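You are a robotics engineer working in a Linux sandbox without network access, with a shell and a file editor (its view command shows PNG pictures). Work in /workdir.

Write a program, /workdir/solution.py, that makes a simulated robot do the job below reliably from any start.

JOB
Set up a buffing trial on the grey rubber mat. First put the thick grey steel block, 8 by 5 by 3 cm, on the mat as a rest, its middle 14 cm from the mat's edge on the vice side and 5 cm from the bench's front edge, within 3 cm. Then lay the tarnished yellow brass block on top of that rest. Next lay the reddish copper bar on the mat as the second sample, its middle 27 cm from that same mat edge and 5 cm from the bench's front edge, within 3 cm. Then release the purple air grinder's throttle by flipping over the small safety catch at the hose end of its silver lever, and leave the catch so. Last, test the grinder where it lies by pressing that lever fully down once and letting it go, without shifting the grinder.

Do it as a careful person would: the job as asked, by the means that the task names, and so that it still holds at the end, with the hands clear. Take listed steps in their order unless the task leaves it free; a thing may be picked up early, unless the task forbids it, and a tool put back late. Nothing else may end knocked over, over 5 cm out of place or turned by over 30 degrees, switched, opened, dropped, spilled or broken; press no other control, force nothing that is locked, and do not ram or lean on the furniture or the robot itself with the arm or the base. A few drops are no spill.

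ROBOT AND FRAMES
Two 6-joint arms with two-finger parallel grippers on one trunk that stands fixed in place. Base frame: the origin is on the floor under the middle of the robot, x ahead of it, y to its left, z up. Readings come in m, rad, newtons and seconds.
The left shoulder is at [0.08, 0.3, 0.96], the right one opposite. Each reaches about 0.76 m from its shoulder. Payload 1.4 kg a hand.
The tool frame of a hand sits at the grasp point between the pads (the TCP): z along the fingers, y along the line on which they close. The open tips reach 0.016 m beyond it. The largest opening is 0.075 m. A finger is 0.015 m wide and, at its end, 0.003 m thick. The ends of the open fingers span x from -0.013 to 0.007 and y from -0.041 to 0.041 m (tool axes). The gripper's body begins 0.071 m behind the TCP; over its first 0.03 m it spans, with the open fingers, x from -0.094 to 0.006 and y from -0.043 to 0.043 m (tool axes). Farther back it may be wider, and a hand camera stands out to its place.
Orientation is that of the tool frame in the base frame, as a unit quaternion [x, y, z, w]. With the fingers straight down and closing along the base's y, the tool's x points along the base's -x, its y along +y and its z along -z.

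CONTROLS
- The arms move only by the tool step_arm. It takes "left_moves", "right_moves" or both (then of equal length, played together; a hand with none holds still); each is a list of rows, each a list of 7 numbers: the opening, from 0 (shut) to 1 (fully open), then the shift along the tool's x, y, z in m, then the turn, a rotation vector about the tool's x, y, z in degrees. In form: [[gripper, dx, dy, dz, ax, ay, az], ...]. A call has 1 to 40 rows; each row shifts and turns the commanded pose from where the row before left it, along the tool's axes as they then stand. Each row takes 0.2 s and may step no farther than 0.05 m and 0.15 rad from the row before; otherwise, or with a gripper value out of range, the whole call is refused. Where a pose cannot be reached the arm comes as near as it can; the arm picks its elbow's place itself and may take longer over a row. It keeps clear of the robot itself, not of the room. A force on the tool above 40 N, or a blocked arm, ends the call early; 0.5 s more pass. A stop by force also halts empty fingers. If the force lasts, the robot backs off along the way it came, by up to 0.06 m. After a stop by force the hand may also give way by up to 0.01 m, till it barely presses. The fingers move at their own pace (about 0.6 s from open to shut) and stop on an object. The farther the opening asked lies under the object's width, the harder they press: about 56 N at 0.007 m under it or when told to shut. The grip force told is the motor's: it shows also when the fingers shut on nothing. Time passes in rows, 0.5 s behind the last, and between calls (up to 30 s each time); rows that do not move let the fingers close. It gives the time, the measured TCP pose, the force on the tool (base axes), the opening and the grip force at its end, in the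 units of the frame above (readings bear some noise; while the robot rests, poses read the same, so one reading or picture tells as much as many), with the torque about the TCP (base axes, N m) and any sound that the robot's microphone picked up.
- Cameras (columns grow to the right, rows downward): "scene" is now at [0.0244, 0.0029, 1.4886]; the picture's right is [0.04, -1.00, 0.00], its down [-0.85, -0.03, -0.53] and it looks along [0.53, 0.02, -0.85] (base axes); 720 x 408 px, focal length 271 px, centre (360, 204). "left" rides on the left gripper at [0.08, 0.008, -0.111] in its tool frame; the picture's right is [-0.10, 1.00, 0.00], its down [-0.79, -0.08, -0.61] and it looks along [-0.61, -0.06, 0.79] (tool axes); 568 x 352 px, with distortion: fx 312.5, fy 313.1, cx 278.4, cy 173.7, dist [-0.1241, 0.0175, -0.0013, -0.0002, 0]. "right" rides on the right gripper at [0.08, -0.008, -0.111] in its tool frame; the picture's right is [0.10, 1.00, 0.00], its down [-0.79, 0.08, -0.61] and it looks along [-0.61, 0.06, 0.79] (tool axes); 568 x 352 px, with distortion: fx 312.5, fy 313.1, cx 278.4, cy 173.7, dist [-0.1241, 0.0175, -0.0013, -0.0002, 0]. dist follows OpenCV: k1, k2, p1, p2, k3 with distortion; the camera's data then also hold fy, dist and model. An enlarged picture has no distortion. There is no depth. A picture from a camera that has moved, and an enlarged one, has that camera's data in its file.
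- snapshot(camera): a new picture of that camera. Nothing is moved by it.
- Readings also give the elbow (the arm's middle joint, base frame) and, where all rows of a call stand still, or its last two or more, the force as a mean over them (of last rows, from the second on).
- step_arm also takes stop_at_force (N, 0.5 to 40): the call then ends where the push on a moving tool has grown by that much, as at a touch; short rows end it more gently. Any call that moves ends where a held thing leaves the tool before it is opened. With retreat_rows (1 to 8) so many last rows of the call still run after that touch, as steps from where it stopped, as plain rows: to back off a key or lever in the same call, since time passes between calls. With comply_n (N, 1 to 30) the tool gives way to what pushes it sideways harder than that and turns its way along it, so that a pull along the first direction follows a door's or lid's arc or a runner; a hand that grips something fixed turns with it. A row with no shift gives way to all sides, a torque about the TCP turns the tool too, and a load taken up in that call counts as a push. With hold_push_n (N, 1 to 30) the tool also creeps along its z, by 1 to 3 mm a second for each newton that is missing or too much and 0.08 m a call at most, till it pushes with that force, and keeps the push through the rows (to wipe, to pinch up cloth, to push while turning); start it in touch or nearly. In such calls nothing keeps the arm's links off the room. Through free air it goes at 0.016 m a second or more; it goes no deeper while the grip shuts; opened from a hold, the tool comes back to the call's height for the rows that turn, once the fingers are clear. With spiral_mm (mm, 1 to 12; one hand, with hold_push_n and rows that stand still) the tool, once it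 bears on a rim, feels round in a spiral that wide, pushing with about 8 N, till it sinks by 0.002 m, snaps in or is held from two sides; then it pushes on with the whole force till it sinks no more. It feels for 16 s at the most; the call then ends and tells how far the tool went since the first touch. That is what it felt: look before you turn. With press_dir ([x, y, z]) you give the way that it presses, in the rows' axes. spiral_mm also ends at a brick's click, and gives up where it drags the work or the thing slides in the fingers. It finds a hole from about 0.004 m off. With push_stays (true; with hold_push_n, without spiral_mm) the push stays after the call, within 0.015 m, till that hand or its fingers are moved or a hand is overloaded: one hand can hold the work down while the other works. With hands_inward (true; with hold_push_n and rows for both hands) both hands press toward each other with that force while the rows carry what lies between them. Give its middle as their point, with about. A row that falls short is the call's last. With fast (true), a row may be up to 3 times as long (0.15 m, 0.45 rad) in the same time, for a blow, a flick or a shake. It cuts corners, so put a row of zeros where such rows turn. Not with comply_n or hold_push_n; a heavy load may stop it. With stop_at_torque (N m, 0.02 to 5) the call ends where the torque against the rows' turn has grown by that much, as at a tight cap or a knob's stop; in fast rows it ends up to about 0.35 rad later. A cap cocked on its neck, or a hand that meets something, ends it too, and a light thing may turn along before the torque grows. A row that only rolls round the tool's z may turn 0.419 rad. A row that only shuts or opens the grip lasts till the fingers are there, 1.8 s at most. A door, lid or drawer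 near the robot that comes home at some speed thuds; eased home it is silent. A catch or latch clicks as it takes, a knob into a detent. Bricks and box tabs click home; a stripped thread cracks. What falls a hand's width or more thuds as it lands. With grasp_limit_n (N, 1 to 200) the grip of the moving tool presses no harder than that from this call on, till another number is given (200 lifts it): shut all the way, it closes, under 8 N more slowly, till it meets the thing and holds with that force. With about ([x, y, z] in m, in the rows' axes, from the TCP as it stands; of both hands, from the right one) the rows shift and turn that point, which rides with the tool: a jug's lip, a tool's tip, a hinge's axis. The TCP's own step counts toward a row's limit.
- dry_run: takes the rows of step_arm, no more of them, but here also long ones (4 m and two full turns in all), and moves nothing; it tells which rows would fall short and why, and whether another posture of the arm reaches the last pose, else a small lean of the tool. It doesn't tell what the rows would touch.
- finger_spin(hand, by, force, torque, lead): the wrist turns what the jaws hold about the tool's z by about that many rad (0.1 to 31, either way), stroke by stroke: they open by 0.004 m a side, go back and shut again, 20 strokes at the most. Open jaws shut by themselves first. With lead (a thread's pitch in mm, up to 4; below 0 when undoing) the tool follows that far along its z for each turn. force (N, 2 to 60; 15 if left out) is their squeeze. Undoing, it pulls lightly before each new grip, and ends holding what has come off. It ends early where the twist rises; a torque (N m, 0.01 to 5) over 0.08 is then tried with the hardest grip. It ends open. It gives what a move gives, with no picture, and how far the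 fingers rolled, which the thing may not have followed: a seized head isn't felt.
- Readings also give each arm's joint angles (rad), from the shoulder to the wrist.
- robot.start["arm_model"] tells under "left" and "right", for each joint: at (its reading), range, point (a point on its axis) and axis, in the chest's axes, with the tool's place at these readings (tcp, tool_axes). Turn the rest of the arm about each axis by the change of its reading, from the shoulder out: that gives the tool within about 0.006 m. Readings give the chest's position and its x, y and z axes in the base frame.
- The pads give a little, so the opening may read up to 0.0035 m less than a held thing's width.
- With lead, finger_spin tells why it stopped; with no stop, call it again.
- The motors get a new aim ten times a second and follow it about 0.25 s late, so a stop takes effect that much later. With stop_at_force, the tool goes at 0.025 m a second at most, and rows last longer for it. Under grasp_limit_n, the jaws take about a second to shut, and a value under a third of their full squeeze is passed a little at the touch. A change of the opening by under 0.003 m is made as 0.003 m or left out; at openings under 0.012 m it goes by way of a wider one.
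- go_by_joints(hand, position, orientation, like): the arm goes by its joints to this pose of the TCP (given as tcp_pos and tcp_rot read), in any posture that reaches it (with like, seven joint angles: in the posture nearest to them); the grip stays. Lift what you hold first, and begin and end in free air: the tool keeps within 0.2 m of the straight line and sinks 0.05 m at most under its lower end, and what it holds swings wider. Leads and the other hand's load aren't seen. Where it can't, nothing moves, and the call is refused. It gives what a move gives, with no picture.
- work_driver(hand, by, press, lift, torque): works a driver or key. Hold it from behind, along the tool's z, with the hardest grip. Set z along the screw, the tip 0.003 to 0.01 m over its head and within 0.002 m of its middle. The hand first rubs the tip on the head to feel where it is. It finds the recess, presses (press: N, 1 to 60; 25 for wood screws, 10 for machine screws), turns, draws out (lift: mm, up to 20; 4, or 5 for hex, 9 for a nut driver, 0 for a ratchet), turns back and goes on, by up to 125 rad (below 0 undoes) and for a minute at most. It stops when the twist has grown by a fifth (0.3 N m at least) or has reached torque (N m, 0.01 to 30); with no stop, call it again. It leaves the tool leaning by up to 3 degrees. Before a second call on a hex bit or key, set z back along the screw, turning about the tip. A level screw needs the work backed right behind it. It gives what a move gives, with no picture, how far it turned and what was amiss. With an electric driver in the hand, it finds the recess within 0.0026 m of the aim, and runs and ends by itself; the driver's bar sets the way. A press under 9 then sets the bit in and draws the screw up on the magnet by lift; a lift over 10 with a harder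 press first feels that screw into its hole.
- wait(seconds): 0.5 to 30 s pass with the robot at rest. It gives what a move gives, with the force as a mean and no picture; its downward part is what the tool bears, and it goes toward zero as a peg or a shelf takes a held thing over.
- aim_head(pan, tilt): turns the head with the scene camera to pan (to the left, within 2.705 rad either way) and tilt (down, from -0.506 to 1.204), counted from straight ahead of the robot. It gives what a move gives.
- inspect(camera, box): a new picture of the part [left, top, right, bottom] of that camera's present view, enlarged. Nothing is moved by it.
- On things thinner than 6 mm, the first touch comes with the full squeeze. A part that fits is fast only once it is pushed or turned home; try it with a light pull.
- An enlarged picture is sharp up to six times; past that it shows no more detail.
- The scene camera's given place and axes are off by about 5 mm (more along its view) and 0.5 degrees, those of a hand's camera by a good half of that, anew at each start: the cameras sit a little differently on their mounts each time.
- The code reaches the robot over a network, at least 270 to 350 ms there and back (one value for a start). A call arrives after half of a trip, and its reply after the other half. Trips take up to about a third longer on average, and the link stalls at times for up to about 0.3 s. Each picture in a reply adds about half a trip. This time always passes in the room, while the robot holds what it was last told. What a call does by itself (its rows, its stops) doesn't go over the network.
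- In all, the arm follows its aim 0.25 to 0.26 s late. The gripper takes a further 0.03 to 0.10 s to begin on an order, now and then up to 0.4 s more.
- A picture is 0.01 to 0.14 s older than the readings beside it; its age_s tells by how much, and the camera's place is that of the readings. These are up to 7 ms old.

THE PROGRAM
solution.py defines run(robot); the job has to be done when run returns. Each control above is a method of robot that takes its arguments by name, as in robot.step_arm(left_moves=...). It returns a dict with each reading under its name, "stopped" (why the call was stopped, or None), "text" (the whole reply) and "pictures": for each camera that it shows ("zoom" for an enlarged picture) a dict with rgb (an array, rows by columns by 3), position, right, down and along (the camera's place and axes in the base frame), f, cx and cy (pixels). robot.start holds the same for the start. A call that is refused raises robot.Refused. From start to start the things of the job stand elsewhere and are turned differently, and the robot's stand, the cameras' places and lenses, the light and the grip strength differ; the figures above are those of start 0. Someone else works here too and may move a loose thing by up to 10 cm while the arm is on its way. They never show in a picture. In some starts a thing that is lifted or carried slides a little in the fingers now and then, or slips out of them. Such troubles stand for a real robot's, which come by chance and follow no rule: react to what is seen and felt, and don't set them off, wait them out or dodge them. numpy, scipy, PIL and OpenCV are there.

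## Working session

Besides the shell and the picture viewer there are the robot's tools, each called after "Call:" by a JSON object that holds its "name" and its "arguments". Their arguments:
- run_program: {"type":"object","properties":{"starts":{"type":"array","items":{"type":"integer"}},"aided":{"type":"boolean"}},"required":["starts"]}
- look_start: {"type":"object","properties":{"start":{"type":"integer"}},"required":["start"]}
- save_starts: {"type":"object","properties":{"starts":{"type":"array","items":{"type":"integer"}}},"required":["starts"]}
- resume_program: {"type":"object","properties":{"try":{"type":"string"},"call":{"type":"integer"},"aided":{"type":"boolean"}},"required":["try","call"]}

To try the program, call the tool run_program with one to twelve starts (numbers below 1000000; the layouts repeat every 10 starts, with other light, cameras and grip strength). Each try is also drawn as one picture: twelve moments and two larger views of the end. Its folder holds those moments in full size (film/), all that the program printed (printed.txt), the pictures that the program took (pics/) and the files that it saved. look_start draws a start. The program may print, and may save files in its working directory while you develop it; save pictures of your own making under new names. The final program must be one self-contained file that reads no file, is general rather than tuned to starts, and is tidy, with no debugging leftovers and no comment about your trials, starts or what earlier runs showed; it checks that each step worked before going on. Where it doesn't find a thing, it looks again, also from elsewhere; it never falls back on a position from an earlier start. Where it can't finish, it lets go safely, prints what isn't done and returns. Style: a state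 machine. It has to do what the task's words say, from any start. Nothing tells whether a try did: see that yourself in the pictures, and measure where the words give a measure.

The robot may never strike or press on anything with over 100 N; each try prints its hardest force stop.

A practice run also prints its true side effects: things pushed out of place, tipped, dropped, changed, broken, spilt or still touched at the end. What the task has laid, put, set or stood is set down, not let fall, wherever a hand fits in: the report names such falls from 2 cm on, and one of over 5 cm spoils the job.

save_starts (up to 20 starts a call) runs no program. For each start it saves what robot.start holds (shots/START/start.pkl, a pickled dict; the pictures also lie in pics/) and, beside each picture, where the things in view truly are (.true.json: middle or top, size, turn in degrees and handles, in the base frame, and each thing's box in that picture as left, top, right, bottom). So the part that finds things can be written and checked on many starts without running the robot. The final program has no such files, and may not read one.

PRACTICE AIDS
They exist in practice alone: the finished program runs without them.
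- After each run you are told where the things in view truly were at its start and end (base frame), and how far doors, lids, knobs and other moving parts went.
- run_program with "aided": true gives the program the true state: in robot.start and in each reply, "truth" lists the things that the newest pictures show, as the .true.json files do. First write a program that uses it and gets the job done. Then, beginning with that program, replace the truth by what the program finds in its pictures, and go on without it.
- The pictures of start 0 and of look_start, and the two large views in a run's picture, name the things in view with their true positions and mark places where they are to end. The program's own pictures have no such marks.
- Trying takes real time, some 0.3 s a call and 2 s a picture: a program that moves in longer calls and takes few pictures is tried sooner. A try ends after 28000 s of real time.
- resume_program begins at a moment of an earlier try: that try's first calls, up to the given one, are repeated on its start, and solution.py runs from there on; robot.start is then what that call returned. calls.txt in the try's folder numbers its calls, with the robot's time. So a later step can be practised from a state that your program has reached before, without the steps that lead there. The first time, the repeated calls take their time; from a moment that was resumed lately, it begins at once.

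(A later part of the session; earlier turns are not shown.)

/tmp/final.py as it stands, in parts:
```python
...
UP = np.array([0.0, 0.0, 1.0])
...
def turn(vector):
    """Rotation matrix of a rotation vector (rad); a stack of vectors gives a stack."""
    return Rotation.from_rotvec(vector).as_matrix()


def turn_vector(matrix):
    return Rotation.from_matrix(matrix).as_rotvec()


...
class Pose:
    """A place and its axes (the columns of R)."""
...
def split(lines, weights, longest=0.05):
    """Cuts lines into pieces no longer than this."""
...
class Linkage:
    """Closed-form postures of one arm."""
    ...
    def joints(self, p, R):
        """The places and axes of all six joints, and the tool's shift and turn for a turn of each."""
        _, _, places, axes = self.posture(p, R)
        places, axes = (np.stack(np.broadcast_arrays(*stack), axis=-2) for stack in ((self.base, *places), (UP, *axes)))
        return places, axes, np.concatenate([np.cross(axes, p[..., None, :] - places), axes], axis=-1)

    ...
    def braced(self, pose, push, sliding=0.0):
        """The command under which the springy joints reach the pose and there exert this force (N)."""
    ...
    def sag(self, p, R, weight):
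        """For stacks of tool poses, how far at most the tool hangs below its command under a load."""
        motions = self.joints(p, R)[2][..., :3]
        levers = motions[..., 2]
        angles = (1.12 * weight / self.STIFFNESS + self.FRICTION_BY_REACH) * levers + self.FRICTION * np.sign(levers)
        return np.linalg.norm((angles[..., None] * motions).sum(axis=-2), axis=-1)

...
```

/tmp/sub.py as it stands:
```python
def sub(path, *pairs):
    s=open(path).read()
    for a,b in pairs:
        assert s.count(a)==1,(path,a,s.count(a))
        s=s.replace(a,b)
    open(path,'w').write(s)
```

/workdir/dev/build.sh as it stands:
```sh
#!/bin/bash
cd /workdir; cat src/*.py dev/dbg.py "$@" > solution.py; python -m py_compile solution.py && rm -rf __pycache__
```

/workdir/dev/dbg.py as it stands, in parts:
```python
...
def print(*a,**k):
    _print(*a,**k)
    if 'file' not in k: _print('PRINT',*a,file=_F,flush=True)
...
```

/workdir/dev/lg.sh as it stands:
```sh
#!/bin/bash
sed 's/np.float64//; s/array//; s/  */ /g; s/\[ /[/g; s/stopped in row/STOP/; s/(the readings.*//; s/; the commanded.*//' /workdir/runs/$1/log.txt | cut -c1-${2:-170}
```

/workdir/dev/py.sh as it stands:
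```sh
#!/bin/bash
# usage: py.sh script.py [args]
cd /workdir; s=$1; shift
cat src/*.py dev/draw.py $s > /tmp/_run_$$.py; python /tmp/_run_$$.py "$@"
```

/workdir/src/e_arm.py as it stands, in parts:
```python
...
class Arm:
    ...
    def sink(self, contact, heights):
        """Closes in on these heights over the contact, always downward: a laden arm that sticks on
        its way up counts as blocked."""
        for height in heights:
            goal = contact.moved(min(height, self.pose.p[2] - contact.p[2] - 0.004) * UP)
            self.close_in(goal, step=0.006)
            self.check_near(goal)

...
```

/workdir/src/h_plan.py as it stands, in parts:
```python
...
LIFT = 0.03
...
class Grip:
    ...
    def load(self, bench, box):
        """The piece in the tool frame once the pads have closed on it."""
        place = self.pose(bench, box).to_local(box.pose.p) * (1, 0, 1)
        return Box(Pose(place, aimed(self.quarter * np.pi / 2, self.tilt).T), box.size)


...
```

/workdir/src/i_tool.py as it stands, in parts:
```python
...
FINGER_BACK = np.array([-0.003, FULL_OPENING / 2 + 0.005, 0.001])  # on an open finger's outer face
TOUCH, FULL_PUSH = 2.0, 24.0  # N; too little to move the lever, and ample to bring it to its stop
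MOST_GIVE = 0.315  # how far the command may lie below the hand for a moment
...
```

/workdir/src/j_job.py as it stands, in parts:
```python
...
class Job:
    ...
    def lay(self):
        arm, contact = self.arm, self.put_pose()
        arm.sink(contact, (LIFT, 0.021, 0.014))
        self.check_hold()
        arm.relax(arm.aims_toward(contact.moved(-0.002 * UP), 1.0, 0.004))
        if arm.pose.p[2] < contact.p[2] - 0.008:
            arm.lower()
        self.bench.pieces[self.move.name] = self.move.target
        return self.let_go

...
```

```bash
cd /workdir; dev/lg.sh 048_start71 140 | grep -B3 -A4 "STOP.*blocked" | head -9; for r in 048_start72 048_start73 048_start75; do echo $r; dev/lg.sh $r 120 | grep "<sink\|relax<lay" | cut -c1-125; done;  dev/lg.sh 048_start71 140 | grep " twist\| leave\| press tip" | cut -c1-130
```

```text
MATCH d07 True firm 0.90 err [-2.4 12.2 -13.9][3. 3.5 -0.3] step 7.1 0.7 seen 0.29
 t 80.0 l close_in<sink n8 p[491.9 -74.3 934.1] lag[3.2 -3.3 3.6][-0.6 -1.6 -0.2] w49.8 T[501. -77. 929.]
 t 81.7 l close_in<sink n2 p[492. -74.2 926.5] lag[4.5 -4.1 2. ][-1. -1.3 -0.2] w49.8 T[499. -78. 919.]
 t 83.8 l close_in<sink n1 p[487.1 -66.9 908.9] lag[-0. 3.4 -14.7][1.7 0.9 0.6] w49.8 STOP 4 (left hand): the arm was blocked
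PRINT lay: the left arm was STOP 4 (left hand): the arm was blocked
 t 85.0 l relax<recover n2 p[487.2 -66.8 908.9] lag[0.1 0.1 0. ][0. 0. 0.] w49.8 stops so far: 1 T[495. -68. 903.]
 t 86.7 l lower<recover n4 p[487.2 -67.6 907. ] lag[0. -0.6 14.3][-0.5 -0.4 0. ] w49.8 stops so far: 1 T[494. -68. 903.]
 t 87.9 l set_opening<let_go n1 p[493.9 -73.6 909.1] lag[6.4 -6.4 17.1][-1.9 -2.3 -0. ] w71.1 stops so far: 1 T[494. -68. 903.]
 t 90.4 l follow<park n6 p[485. -45.4 950. ] lag[0.2 -2.6 -9.9][0.1 1. -0.8] w71.1 stops so far: 1 T[494. -68. 903.]
048_start72
 t 90.6 l close_in<sink n8 p[506.4 -19.8 933.6] lag[2.5 -2.1 4.6][-0.3 -0.7 -0.1] w50.0 T[501. -26. 932.]
 t 92.3 l close_in<sink n2 p[503.5 -20.6 919.6] lag[2.2 -2.1 -0.5][-0.1 -0.5 0.1] w50.0 T[499. -26. 917.]
 t 93.8 l close_in<sink n1 p[504.6 -21. 916.9] lag[3. -2.6 0.9][-0.4 -0.7 0. ] w50.0 T[499. -28. 914.]
 t 98.0 l relax<lay n17 p[503.9 -22. 905.8] lag[1.8 -3. 2. ][-0.8 -0.7 -0.3] w50.0 T[499. -27. 903.]
 t158.6 l close_in<sink n8 p[508.6 -19. 967.7] lag[0.1 -1. 3.1][0.2 -0.4 -0.1] w30.0 T[502. -27. 960.]
 t160.3 l close_in<sink n2 p[508.2 -18.6 950.9] lag[1. -1.2 -2.8][0.3 -0.1 -0.1] w30.0 T[501. -27. 942.]
 t161.3 l close_in<sink n1 p[506.3 -17.7 946.5] lag[0.1 -0.4 -3.2][0.4 0. -0.1] w30.0 T[499. -26. 937.]
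 t164.0 l relax<lay n9 p[509.6 -20.6 937.1] lag[1.9 -2.2 -0.9][-0.2 -0.6 0.1] w30.0 T[503. -29. 928.]
 t254.2 l close_in<sink n6 p[499.6 -142. 937. ] lag[0.8 0.3 4. ][-0.2 -0.5 -0.1] w24.8 T[494. -148. 929.]
 t255.9 l close_in<sink n2 p[501. -142.9 923.8] lag[1.3 -0.6 1.3][-0.2 -0.4 -0. ] w24.8 T[495. -149. 916.]
 t257.4 l close_in<sink n1 p[501.3 -142.6 922.1] lag[2.2 -1.2 3.9][-0.3 -0.3 -0. ] w24.8 T[495. -149. 914.]
 t260.3 l relax<lay n10 p[499.7 -141.8 904.6] lag[1. -0.4 3.5][-0.1 -0.4 -0.1] w24.8 T[494. -147. 897.]
048_start73
 t107.7 l close_in<sink n7 p[500.1 -81.2 932.7] lag[0.4 -1.2 1.8][-0.2 0.1 -0.2] w50.0 T[498. -77. 930.]
 t109.3 l close_in<sink n2 p[499.4 -81. 921.8] lag[1.2 -2.1 -1. ][-0.3 0. -0.2] w50.0 T[498. -77. 918.]
 t110.5 l close_in<sink n1 p[497.7 -79.3 918. ] lag[0.2 -1.3 -0.7][-0.3 0. -0.1] w50.0 T[496. -76. 915.]
 t115.0 l relax<lay n18 p[499.2 -79.5 906.4] lag[-0.3 0.5 0.6][-0.2 0.3 0.2] w50.0 T[496. -76. 903.]
 t188.9 l close_in<sink n8 p[497.7 -80.4 965.2] lag[-0.7 0.4 2.5][-0.2 -0.3 -0.3] w29.6 T[495. -78. 958.]
 t190.6 l close_in<sink n2 p[497.5 -80.2 952.5] lag[-0.9 -0.2 0.2][-0.2 -0. -0.1] w29.6 T[494. -78. 945.]
 t192.2 l close_in<sink n1 p[498.5 -79.1 949.7] lag[-0.1 0.4 2. ][-0.1 0.1 0.1] w29.6 T[494. -78. 942.]
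 t195.0 l relax<lay n10 p[500.2 -81. 935.7] lag[2.1 -0.7 4.6][-0.5 -0.8 0.1] w29.6 T[497. -80. 928.]
 t258.3 l close_in<sink n7 p[530.2 99.6 934.6] lag[-1.2 0.1 1.6][-0. -0.2 -0. ] w24.5 T[534. 107. 921.]
 t259.9 l close_in<sink n2 p[531.1 100.2 926.2] lag[0.3 -0.1 2.6][0.1 -0.4 -0.1] w24.5 T[535. 108. 912.]
 t261.1 l close_in<sink n2 p[527.8 101.5 910.6] lag[-1.4 0.9 -4.9][0.3 0.3 -0.2] w24.5 T[531. 109. 896.]
 t263.6 l relax<lay n8 p[529.4 100.3 903.2] lag[-1.9 0.9 -4.5][0.2 0.5 -0.2] w24.5 T[533. 108. 889.]
 t324.4 r close_in<sink n9 p[497.9 -211.8 933.4] lag[0. 0.1 0.5][0.3 -0.1 0.2] w24.8 T[499. -199. 924.]
 t325.6 r close_in<sink n2 p[497.5 -213.4 924.4] lag[-0. -0.1 -0.2][-0.1 0. -0.1] w24.8 T[499. -200. 915.]
 t327.3 r close_in<sink n2 p[497.4 -214.2 916.4] lag[-0.2 -1.1 -1.9][-0. 0.3 -0.2] w24.8 T[498. -199. 907.]
 t329.9 r relax<lay n9 p[498.1 -212.3 905.7] lag[-0.1 -0.4 1. ][-0. -0. 0.] w24.8 T[499. -199. 896.]
048_start75
 t 80.0 l close_in<sink n7 p[550. -22.7 946.2] lag[3.7 -3.1 7.5][-0.9 -0.9 0.1] w49.9 T[554. -22. 939.]
 t 81.7 l close_in<sink n3 p[543.9 -19.8 920.9] lag[1.6 -0.9 -3.7][-0.2 -0.2 -0.1] w49.9 T[549. -17. 913.]
 t 83.4 l close_in<sink n1 p[546.3 -23.1 919.8] lag[1.9 -2.1 -0.7][-0.4 -0.4 -0.2] w49.9 T[552. -20. 911.]
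 t 87.5 l relax<lay n16 p[547.6 -23.8 913.8] lag[1.8 -3. 0.4][-0.7 -0.4 -0.6] w49.9 T[552. -21. 905.]
 t149.5 r close_in<sink n7 p[544.9 -130.3 936. ] lag[4.3 1. 4. ][0.3 -1.2 0. ] w49.9 T[551. -126. 934.]
 t150.7 r close_in<sink n2 p[543.8 -128.6 924.2] lag[4.7 1.2 1.3][-0. -1.1 0.2] w49.9 T[550. -125. 922.]
 t152.3 r close_in<sink n1 p[542.5 -128.6 917.3] lag[3.9 1.4 -1.3][-0.1 -0.7 0.1] w49.9 T[549. -124. 914.]
 t156.6 r relax<lay n17 p[542.8 -129.5 906. ] lag[2.1 0. -1.9][-0.6 -0.4 0.3] w49.9 T[548. -124. 904.]
 t214.8 l close_in<sink n6 p[538.8 -22. 942.2] lag[-0.3 -1. 4.9][-0.3 -0.4 -0.2] w29.8 T[548. -22. 937.]
 t216.5 l close_in<sink n2 p[538.6 -21. 923.2] lag[-0. -0.6 -3.1][0. 0.1 -0.2] w29.8 T[548. -21. 918.]
 t218.1 l close_in<sink n1 p[537.1 -22.1 917.6] lag[-1.3 -1.2 -4.7][0. 0.6 -0.3] w29.8 T[548. -20. 911.]
 t220.6 l relax<lay n8 p[535. -16.4 905. ] lag[-5.3 4.1 -9.1][1.2 1.7 -0.2] w29.8 T[544. -15. 899.]
 t276.3 r close_in<sink n6 p[546.9 -128.1 970.2] lag[1.5 0.4 1.5][0.2 -0.5 0.1] w29.8 T[551. -129. 963.]
 t278.0 r close_in<sink n2 p[543.4 -128.6 951.7] lag[1.3 -0.1 -7.4][-0.1 0.6 0.1] w29.8 T[547. -129. 944.]
 t279.0 r close_in<sink n1 p[545. -127.6 952.8] lag[2.5 0.4 -2.1][0.1 0. -0. ] w29.8 T[549. -128. 945.]
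 t281.8 r relax<lay n9 p[543.2 -128.1 936.7] lag[1.5 0.1 -3.8][-0.1 0.1 -0. ] w29.8 T[547. -129. 929.]
 t337.2 l close_in<sink n7 p[569. 58.1 933.8] lag[-1.8 -0.4 3.3][0.1 0.3 -0.1] w24.3 T[581. 60. 920.]
 t339.0 l close_in<sink n2 p[573.4 57.2 923. ] lag[-0.3 -0.9 3.3][-0.3 -0.3 0.1] w24.3 T[585. 59. 910.]
 t340.3 l close_in<sink n2 p[572.3 57.5 916.1] lag[0.2 -1.1 3.3][-0.4 -0.4 0.1] w24.3 T[584. 59. 902.]
 t343.1 l relax<lay n10 p[572.1 58.3 901.9] lag[-0.2 -0.3 3.9][-0.4 0.1 -0.2] w24.3 T[584. 60. 888.]
 t455.9 r close_in<sink n8 p[539. -263.7 938.7] lag[-1.7 -1.4 2. ][-0. 0.1 0.1] w24.3 T[550. -253. 925.]
 t457.4 r close_in<sink n2 p[543.1 -263.6 932.1] lag[2. -1.7 4. ][0.1 -0.9 0.3] w24.3 T[554. -253. 918.]
 t458.6 r close_in<sink n2 p[539.2 -263. 923.5] lag[1.8 -1.5 4.2][0. -0.9 0.1] w24.3 T[550. -252. 910.]
 t461.5 r relax<lay n10 p[539.9 -263. 909.6] lag[1.8 -1.4 5.7][-0.2 -0.9 0.1] w24.3 T[551. -252. 896.]
 t402.6 l twist_catch<flip n20 p[580.3 -67.1 958.8] lag[3. 3.5 7.2][0.9 -1.6 0.1] w1.9 stops so far: 1 T[494. -208. 896.]
 twist tip [-50.5 -1.4 41.3] w1.9 F0.0 [9.2 -4.1 0.3] c 53.9 l -0.0 g [-0.4 1.9 1. ] roll 4
 t403.8 l twist_catch<flip n2 p[581.4 -65.1 957.5] lag[3.4 4.5 7.5][0.8 -1.6 0.2] w1.9 stops so far: 1 T[494. -208. 896.]
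 twist tip [-49. -2. 40.5] w1.9 F0.0 [10.8 -7.1 -0.6] c 59.2 l -0.0 g [-0.4 1.9 1. ] roll 5
 t405.1 l twist_catch<flip n2 p[581.7 -64.2 955.6] lag[3.4 4.8 6.6][1. -1.4 0.2] w1.9 stops so far: 1 T[494. -208. 896.]
 twist tip [-48.5 -2.2 38.9] w1.9 F0.0 [5.1 -3.8 -0.6] c 62.1 l -0.0 g [-0.4 1.9 1. ] roll 5
 t406.5 l twist_catch<flip n2 p[581.8 -63.7 954.3] lag[3.1 4.7 6.3][1.5 -1.3 0.5] w1.9 heard: click stops so far: 1 T[494. -208. 8
 twist tip [-48.3 -2.2 37.9] w1.9 F0.0 [4.4 -1.2 -0.2] c 64.5 l -0.0 g [-0.4 1.9 1. ] roll 5 heard: click
 leave tip [-51.3 -0.9 38.4] w8.0 F0.0 [0.8 0.6 -1. ] c 64.3 l -0.0 g [-0.4 1.9 1. ] roll 5
 leave tip [-40.1 2.9 46.5] w8.0 F0.0 [5.1 -4.7 -1.8] c 63.9 l -0.0 g [-0.7 2.9 1. ] roll 3
 leave tip [-39.6 1.2 66.5] w8.0 F0.0 [-0.6 -0.4 -2.1] c 63.8 l -0.0 g [-0.9 3.9 1. ] roll 1
 press tip [18.8 2.9 43.8] w74.9 F2.0 [-3.7 1.8 -0.2] c 63.9 l -0.0 g [-0.5 4. 1. ] roll 0
 press tip [17.7 4.8 50.2] w74.9 F0.0 [0.9 0. -2.2] c 64.2 l -0.0 g [-0.7 5. 1. ] roll -2 heard: click, thud
 press tip [17. 3.9 125.1] w74.9 F0.0 [0.4 0.2 -2.4] c 64.2 l -0.0 g [-0.7 5. 1. ] roll -2
```

```bash
cd /workdir; PYTHONPATH=/tmp python - <<'E'
from sub import sub
sub('src/j_job.py',('(LIFT, 0.021, 0.014)','(LIFT, 0.02)'))
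sub('src/e_arm.py',
('''        """Closes in on these heights over the contact, always downward: a laden arm that sticks on
        its way up counts as blocked."""
''','''        """Closes in on these heights over the contact. Each step leads well downward, since a laden
        arm that sticks in a small correction counts as blocked."""
'''),
('contact.p[2] - 0.004) * UP)','contact.p[2] - 0.009) * UP)'))
E
dev/build.sh dev/trace.py
```

```text
(no output)
```

Call:
{"name": "run_program", "arguments": {"starts": [71,74,76,77], "aided": true}}

```text
start 71: the program ran to its end; ended at 456 s after 219 calls; force stops 0; side effects: none; picture: runs/049_start71/film.png
truly, at the start (base frame, m): rough steel block middle [0.488, 0.159, 0.895], turned -40.0 degrees; rubber bench mat top [0.525, -0.21, 0.888], turned -90.0 degrees; tarnished brass block middle [0.622, 0.182, 0.89], turned 45.0 degrees; tarnished copper bar middle [0.588, 0.26, 0.888], turned 0.0 degrees; throttle lever middle [0.601, -0.049, 0.942], turned to -0.0 degrees (shut 0.0, open 10.0); vice jaw middle [0.418, 0.388, 0.955], slid to -0.0004 (shut -0.036, open 0.07); vice handle middle [0.324, 0.388, 0.933], turned to -39.4 degrees (shut 0.0, open 360.0); vice tommy bar middle [0.321, 0.43, 0.882], slid to -0.0 (shut 0.0, open 0.132); air hose coupler middle [0.58, -0.147, 0.908], turned -12.0 degrees; coupler locking sleeve middle [0.584, -0.126, 0.908], slid to -0.0 (shut 0.0, open 0.005); fine buffing disc middle [0.635, 0.107, 0.909], turned -12.0 degrees; grinder spindle middle [0.631, 0.086, 0.909], turned to 0.0 degrees (shut 0.0, open 360.0); lamp power switch middle [0.429, -0.05, 0.767], turned to 14.0 degrees (shut -14.0, open 14.0); rubber bench mat middle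 [0.681, -0.294, 0.884], turned -91.0 degrees; air die grinder middle [0.602, -0.043, 0.912], turned -12.0 degrees; steel bushing middle [0.725, 0.088, 0.888], turned -90.0 degrees
truly, at the end (base frame, m): rough steel block middle [0.497, -0.077, 0.903], turned -83.0 degrees; rubber bench mat top [0.525, -0.21, 0.888], turned -90.0 degrees; tarnished brass block middle [0.496, -0.081, 0.928], turned -67.0 degrees; tarnished copper bar middle [0.493, -0.209, 0.896], turned 59.0 degrees; throttle lever middle [0.604, -0.05, 0.943], turned to -0.0 degrees (shut 0.0, open 10.0); vice handle middle [0.324, 0.388, 0.933], turned to -39.4 degrees (shut 0.0, open 360.0); vice tommy bar middle [0.321, 0.43, 0.882], slid to -0.0 (shut 0.0, open 0.132); aluminium workpiece middle [0.43, 0.385, 1.023], turned -90.0 degrees; vice jaw middle [0.418, 0.388, 0.955], slid to -0.0004 (shut -0.036, open 0.07)
truly, parts that move: throttle lever turns from 0 (shut) to 10 (open) degrees: -0 at the start, -0 to -0 on the way, -0 at the end; vice jaw slides from -36 (shut) to 70 (open) mm: -0.4 at the start, -0.4 to -0.4 on the way, -0.4 at the end; vice handle turns from 0 (shut) to 360 (open) degrees: -39.4 at the start, -39.4 to -39.4 on the way, -39.4 at the end; vice tommy bar slides from 0 (shut) to 132 (open) mm: -0 at the start, -0 to -0 on the way, -0 at the end; coupler locking sleeve slides from 0 (shut) to 5 (open) mm: -0 at the start, -0 to -0 on the way, -0 at the end; grinder spindle turns from 0 (shut) to 360 (open) degrees: 0 at the start, 0 to 14215.2 on the way, 14215.2 at the end; lamp power switch turns from -14 (shut) to 14 (open) degrees: 14 at the start, 14 to 14 on the way, 14 at the end; throttle safety catch turns from 0 (shut) to 65 (open) degrees: -0 at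 the start, -0 to 64.3 on the way, 64.3 at the end
reach: the steel is no longer where it was
All done.

start 74: the program ran to its end; ended at 358 s after 183 calls; force stops 0; side effects: none; picture: runs/049_start74/film.png
truly, at the start (base frame, m): rough steel block middle [0.424, 0.205, 0.895], turned 96.0 degrees; rubber bench mat top [0.475, -0.16, 0.888], turned -90.0 degrees; tarnished brass block middle [0.519, 0.216, 0.89], turned -33.0 degrees; tarnished copper bar middle [0.544, 0.318, 0.888], turned 0.0 degrees; throttle lever middle [0.551, 0.001, 0.942], turned to -0.0 degrees (shut 0.0, open 10.0); vice handle middle [0.274, 0.438, 0.933], turned to -39.4 degrees (shut 0.0, open 360.0); vice jaw middle [0.368, 0.438, 0.955], slid to -0.0004 (shut -0.036, open 0.07); vice tommy bar middle [0.271, 0.48, 0.882], slid to -0.0 (shut 0.0, open 0.132); air hose coupler middle [0.53, -0.097, 0.908], turned -12.0 degrees; fine buffing disc middle [0.585, 0.157, 0.909], turned -12.0 degrees; grinder spindle middle [0.581, 0.136, 0.909], turned to 0.0 degrees (shut 0.0, open 360.0); coupler locking sleeve middle [0.534, -0.076, 0.908], slid to -0.0 (shut 0.0, open 0.005); rubber bench mat middle [0.631, -0.244, 0.884], turned -91.0 degrees; lamp power switch middle [0.379, 0.0, 0.767], turned to 14.0 degrees (shut -14.0, open 14.0); air die grinder middle [0.552, 0.007, 0.912], turned -12.0 degrees; stainless rag can middle [0.7, 0.34, 0.971], turned -90.0 degrees
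truly, at the end (base frame, m): rough steel block middle [0.446, -0.026, 0.903], turned -75.0 degrees; rubber bench mat top [0.475, -0.16, 0.888], turned -90.0 degrees; tarnished brass block middle [0.446, -0.03, 0.928], turned -74.0 degrees; tarnished copper bar middle [0.45, -0.158, 0.896], turned -68.0 degrees; throttle lever middle [0.556, 0.0, 0.942], turned to -0.0 degrees (shut 0.0, open 10.0); vice handle middle [0.274, 0.438, 0.933], turned to -39.4 degrees (shut 0.0, open 360.0); vice tommy bar middle [0.271, 0.48, 0.882], slid to -0.0 (shut 0.0, open 0.132); aluminium workpiece middle [0.38, 0.435, 1.023], turned -90.0 degrees; vice jaw middle [0.368, 0.438, 0.955], slid to -0.0004 (shut -0.036, open 0.07)
truly, parts that move: throttle lever turns from 0 (shut) to 10 (open) degrees: -0 at the start, -0 to -0 on the way, -0 at the end; vice handle turns from 0 (shut) to 360 (open) degrees: -39.4 at the start, -39.4 to -39.4 on the way, -39.4 at the end; vice jaw slides from -36 (shut) to 70 (open) mm: -0.4 at the start, -0.4 to -0.4 on the way, -0.4 at the end; vice tommy bar slides from 0 (shut) to 132 (open) mm: -0 at the start, -0 to -0 on the way, -0 at the end; grinder spindle turns from 0 (shut) to 360 (open) degrees: 0 at the start, 0 to 12732.8 on the way, 12732.8 at the end; coupler locking sleeve slides from 0 (shut) to 5 (open) mm: -0 at the start, -0 to -0 on the way, -0 at the end; lamp power switch turns from -14 (shut) to 14 (open) degrees: 14 at the start, 14 to 14 on the way, 14 at the end; throttle safety catch turns from 0 (shut) to 65 (open) degrees: -0 at the start, -0 to 64.5 on the way, 64.5 at the end
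All done.

start 76: the program ran to its end; ended at 519 s after 242 calls; force stops 0; side effects: none; picture: runs/049_start76/film.png
truly, at the start (base frame, m): rough steel block middle [0.498, 0.153, 0.895], turned -85.0 degrees; rubber bench mat top [0.525, -0.21, 0.888], turned -90.0 degrees; tarnished brass block middle [0.582, 0.153, 0.89], turned -8.0 degrees; tarnished copper bar middle [0.564, 0.261, 0.888], turned 0.0 degrees; throttle lever middle [0.601, -0.049, 0.942], turned to -0.0 degrees (shut 0.0, open 10.0); vice jaw middle [0.418, 0.388, 0.955], slid to -0.0004 (shut -0.036, open 0.07); vice handle middle [0.324, 0.388, 0.933], turned to -36.7 degrees (shut 0.0, open 360.0); vice tommy bar middle [0.321, 0.427, 0.88], slid to -0.0 (shut 0.0, open 0.132); air hose coupler middle [0.58, -0.147, 0.908], turned -12.0 degrees; coupler locking sleeve middle [0.584, -0.126, 0.908], slid to -0.0 (shut 0.0, open 0.005); fine buffing disc middle [0.635, 0.107, 0.909], turned -12.0 degrees; grinder spindle middle [0.631, 0.086, 0.909], turned to 0.0 degrees (shut 0.0, open 360.0); lamp power switch middle [0.429, -0.05, 0.767], turned to 14.0 degrees (shut -14.0, open 14.0); rubber bench mat middle [0.681, -0.294, 0.884], turned -91.0 degrees; air die grinder middle [0.602, -0.043, 0.912], turned -12.0 degrees; steel bushing middle [0.725, 0.088, 0.888], turned -90.0 degrees
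truly, at the end (base frame, m): rough steel block middle [0.505, -0.071, 0.903], turned -97.0 degrees; rubber bench mat top [0.525, -0.21, 0.888], turned -90.0 degrees; tarnished brass block middle [0.503, -0.071, 0.928], turned -82.0 degrees; tarnished copper bar middle [0.506, -0.201, 0.896], turned 59.0 degrees; throttle lever middle [0.606, -0.051, 0.943], turned to -0.0 degrees (shut 0.0, open 10.0); vice handle middle [0.324, 0.388, 0.933], turned to -36.7 degrees (shut 0.0, open 360.0); vice tommy bar middle [0.321, 0.427, 0.88], slid to -0.0 (shut 0.0, open 0.132); aluminium workpiece middle [0.43, 0.385, 1.023], turned -90.0 degrees; vice jaw middle [0.418, 0.388, 0.955], slid to -0.0004 (shut -0.036, open 0.07)
truly, parts that move: throttle lever turns from 0 (shut) to 10 (open) degrees: -0 at the start, -0 to -0 on the way, -0 at the end; vice jaw slides from -36 (shut) to 70 (open) mm: -0.4 at the start, -0.4 to -0.4 on the way, -0.4 at the end; vice handle turns from 0 (shut) to 360 (open) degrees: -36.7 at the start, -36.7 to -36.7 on the way, -36.7 at the end; vice tommy bar slides from 0 (shut) to 132 (open) mm: -0 at the start, -0 to -0 on the way, -0 at the end; coupler locking sleeve slides from 0 (shut) to 5 (open) mm: -0 at the start, -0 to -0 on the way, -0 at the end; grinder spindle turns from 0 (shut) to 360 (open) degrees: 0 at the start, 0 to 15314.3 on the way, 15314.3 at the end; lamp power switch turns from -14 (shut) to 14 (open) degrees: 14 at the start, 14 to 14 on the way, 14 at the end; throttle safety catch turns from 0 (shut) to 65 (open) degrees: -0 at the start, -0 to 64.7 on the way, 64.7 at the end
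reach: the steel is no longer where it was
All done.

start 77: the program ran to its end; ended at 340 s after 163 calls; force stops 0; side effects: none; picture: runs/049_start77/film.png
truly, at the start (base frame, m): rough steel block middle [0.452, 0.2, 0.895], turned -15.0 degrees; rubber bench mat top [0.475, -0.16, 0.888], turned -90.0 degrees; tarnished brass block middle [0.562, 0.218, 0.89], turned 98.0 degrees; tarnished copper bar middle [0.486, 0.315, 0.888], turned 0.0 degrees; throttle lever middle [0.551, 0.001, 0.942], turned to -0.0 degrees (shut 0.0, open 10.0); vice handle middle [0.274, 0.438, 0.933], turned to -39.4 degrees (shut 0.0, open 360.0); vice jaw middle [0.368, 0.438, 0.955], slid to -0.0004 (shut -0.036, open 0.07); vice tommy bar middle [0.271, 0.48, 0.882], slid to -0.0 (shut 0.0, open 0.132); air hose coupler middle [0.53, -0.097, 0.908], turned -12.0 degrees; fine buffing disc middle [0.585, 0.157, 0.909], turned -12.0 degrees; grinder spindle middle [0.581, 0.136, 0.909], turned to 0.0 degrees (shut 0.0, open 360.0); coupler locking sleeve middle [0.534, -0.076, 0.908], slid to -0.0 (shut 0.0, open 0.005); rubber bench mat middle [0.631, -0.244, 0.884], turned -91.0 degrees; lamp power switch middle [0.379, 0.0, 0.767], turned to 14.0 degrees (shut -14.0, open 14.0); air die grinder middle [0.552, 0.007, 0.912], turned -12.0 degrees; stainless rag can middle [0.7, 0.34, 0.971], turned -90.0 degrees
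truly, at the end (base frame, m): rough steel block middle [0.449, -0.023, 0.903], turned -81.0 degrees; rubber bench mat top [0.475, -0.16, 0.888], turned -90.0 degrees; tarnished brass block middle [0.449, -0.024, 0.928], turned 115.0 degrees; tarnished copper bar middle [0.447, -0.156, 0.896], turned -68.0 degrees; throttle safety catch middle [0.548, -0.025, 0.944], turned to 64.2 degrees (shut 0.0, open 65.0); throttle lever middle [0.553, 0.001, 0.943], turned to -0.0 degrees (shut 0.0, open 10.0); vice handle middle [0.274, 0.438, 0.933], turned to -39.4 degrees (shut 0.0, open 360.0); vice tommy bar middle [0.271, 0.48, 0.882], slid to -0.0 (shut 0.0, open 0.132); aluminium workpiece middle [0.38, 0.435, 1.023], turned -90.0 degrees; vice jaw middle [0.368, 0.438, 0.955], slid to -0.0004 (shut -0.036, open 0.07)
truly, parts that move: throttle lever turns from 0 (shut) to 10 (open) degrees: -0 at the start, -0 to -0 on the way, -0 at the end; vice handle turns from 0 (shut) to 360 (open) degrees: -39.4 at the start, -39.4 to -39.4 on the way, -39.4 at the end; vice jaw slides from -36 (shut) to 70 (open) mm: -0.4 at the start, -0.4 to -0.4 on the way, -0.4 at the end; vice tommy bar slides from 0 (shut) to 132 (open) mm: -0 at the start, -0 to -0 on the way, -0 at the end; grinder spindle turns from 0 (shut) to 360 (open) degrees: 0 at the start, 0 to 9040.1 on the way, 9040.1 at the end; coupler locking sleeve slides from 0 (shut) to 5 (open) mm: -0 at the start, -0 to -0 on the way, -0 at the end; lamp power switch turns from -14 (shut) to 14 (open) degrees: 14 at the start, 14 to 14 on the way, 14 at the end; throttle safety catch turns from 0 (shut) to 65 (open) degrees: -0 at the start, -0 to 64.2 on the way, 64.2 at the end
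press: the left arm was stopped in row 17 (left hand): the arm was blocked (hand on something outside); the commanded pose is now the measured one
All done.
```

```bash
cd /workdir; cat > /tmp/t2.py <<'E'
import pickle,glob,re
for d in sorted(glob.glob('/workdir/runs/04[1-9]_start*')+glob.glob('/workdir/runs/039_start*')):
    k=int(d.split('start')[1])
    try: L=pickle.load(open(d+'/log.pkl','rb'))
    except Exception: continue
    txt=open(d+'/log.txt').read()
    st=[l for l in txt.split('\n') if 'bear_down<stroke_lever' in l]
    if not st: continue
    s=pickle.load(open(f'/workdir/shots/{k%10}/start.pkl','rb'))
    m=[m for t,m in L if t=='match'][-1]
    lk=Linkage(s['arm_model'][m['side']],np.array(s['chest position']))
    p,R=m['reading']; p=p-0.025*UP
    pt=p+m['error'][:3]; Rt=turn(m['error'][3:])@R
    peak=np.interp(0.315,[lk.sag(pt,Rt,0),lk.sag(pt,Rt,24)],[0,24])
    c=lk.braced(Pose(p,R),-peak*1.055*UP)
    g=lk.joints(p,R)[2][:,:3]@(-peak*1.055*UP)/lk.STIFFNESS
    print(d[-11:],m['side'][0],'peak %.1f off %.3f ang %.2f'%(peak,np.linalg.norm(c.p-p),np.linalg.norm(turn_vector(c.R@R.T))),np.round(g,2),'BLOCKED'*('blocked' in st[0]))
E
dev/py.sh /tmp/t2.py
```

```text
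039_start50 l peak 22.3 off 0.275 ang 0.87 [ 0.    0.16  0.13  0.57 -0.01  0.1 ] 
039_start51 l peak 19.5 off 0.271 ang 0.81 [0.   0.16 0.12 0.5  0.   0.09] 
039_start57 l peak 22.2 off 0.277 ang 0.89 [ 0.    0.16  0.13  0.57 -0.    0.1 ] 
039_start58 l peak 21.3 off 0.271 ang 0.82 [ 0.    0.17  0.12  0.52 -0.02  0.1 ] 
039_start59 l peak 20.1 off 0.271 ang 0.80 [ 0.    0.16  0.12  0.51 -0.01  0.09] 
041_start56 l peak 19.8 off 0.273 ang 0.80 [ 0.    0.16  0.12  0.51 -0.01  0.09] 
042_start61 l peak 19.8 off 0.270 ang 0.81 [ 0.    0.16  0.12  0.51 -0.    0.09] 
042_start62 l peak 21.2 off 0.274 ang 0.84 [ 0.    0.16  0.12  0.53 -0.01  0.1 ] 
042_start63 l peak 19.9 off 0.268 ang 0.79 [ 0.    0.16  0.12  0.5  -0.01  0.09] 
042_start64 l peak 22.1 off 0.271 ang 0.85 [ 0.    0.16  0.13  0.56 -0.01  0.1 ] 
042_start65 l peak 17.9 off 0.271 ang 0.75 [ 0.    0.16  0.11  0.46 -0.    0.08] 
042_start66 l peak 19.8 off 0.269 ang 0.80 [ 0.    0.16  0.12  0.51 -0.01  0.09] 
045_start32 l peak 21.2 off 0.275 ang 0.84 [ 0.    0.17  0.12  0.53 -0.01  0.1 ] 
045_start44 l peak 22.3 off 0.273 ang 0.87 [ 0.    0.16  0.13  0.56 -0.01  0.1 ] 
045_start67 l peak 22.3 off 0.274 ang 0.88 [ 0.    0.16  0.13  0.57 -0.    0.1 ] BLOCKED
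045_start68 l peak 20.9 off 0.272 ang 0.82 [ 0.    0.17  0.12  0.52 -0.02  0.09] 
045_start69 l peak 19.8 off 0.268 ang 0.80 [ 0.    0.16  0.12  0.5  -0.01  0.09] 
045_start70 l peak 21.9 off 0.270 ang 0.86 [ 0.    0.16  0.12  0.56 -0.01  0.1 ] 
048_start71 l peak 20.3 off 0.272 ang 0.84 [0.   0.16 0.12 0.52 0.   0.09] 
048_start72 l peak 21.0 off 0.273 ang 0.83 [ 0.    0.16  0.12  0.53 -0.01  0.1 ] 
048_start73 l peak 19.7 off 0.269 ang 0.80 [ 0.    0.16  0.12  0.5  -0.    0.09] 
048_start75 l peak 17.9 off 0.270 ang 0.75 [ 0.    0.16  0.11  0.46 -0.    0.08] 
049_start71 l peak 19.9 off 0.273 ang 0.82 [ 0.    0.16  0.12  0.52 -0.    0.09] 
049_start74 l peak 22.3 off 0.275 ang 0.87 [ 0.    0.16  0.13  0.56 -0.01  0.1 ] 
049_start76 l peak 24.0 off 0.168 ang 0.60 [0.   0.16 0.12 0.31 0.03 0.01] 
049_start77 l peak 22.1 off 0.272 ang 0.87 [ 0.    0.16  0.13  0.57 -0.    0.1 ] BLOCKED
```

```bash
cd /workdir; sed -i 's/TOUCH, FULL_PUSH = 2.0, 24.0/TOUCH, FULL_PUSH = 2.0, 20.0/' src/i_tool.py; cat src/*.py > solution.py; python -c "
import ast;ast.parse(open('solution.py').read())"; wc -l solution.py; grep -n "open(\|truth\|pickle\|say(" solution.py; cp solution.py dev/final_v1.py
```

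```text
2111 solution.py
```

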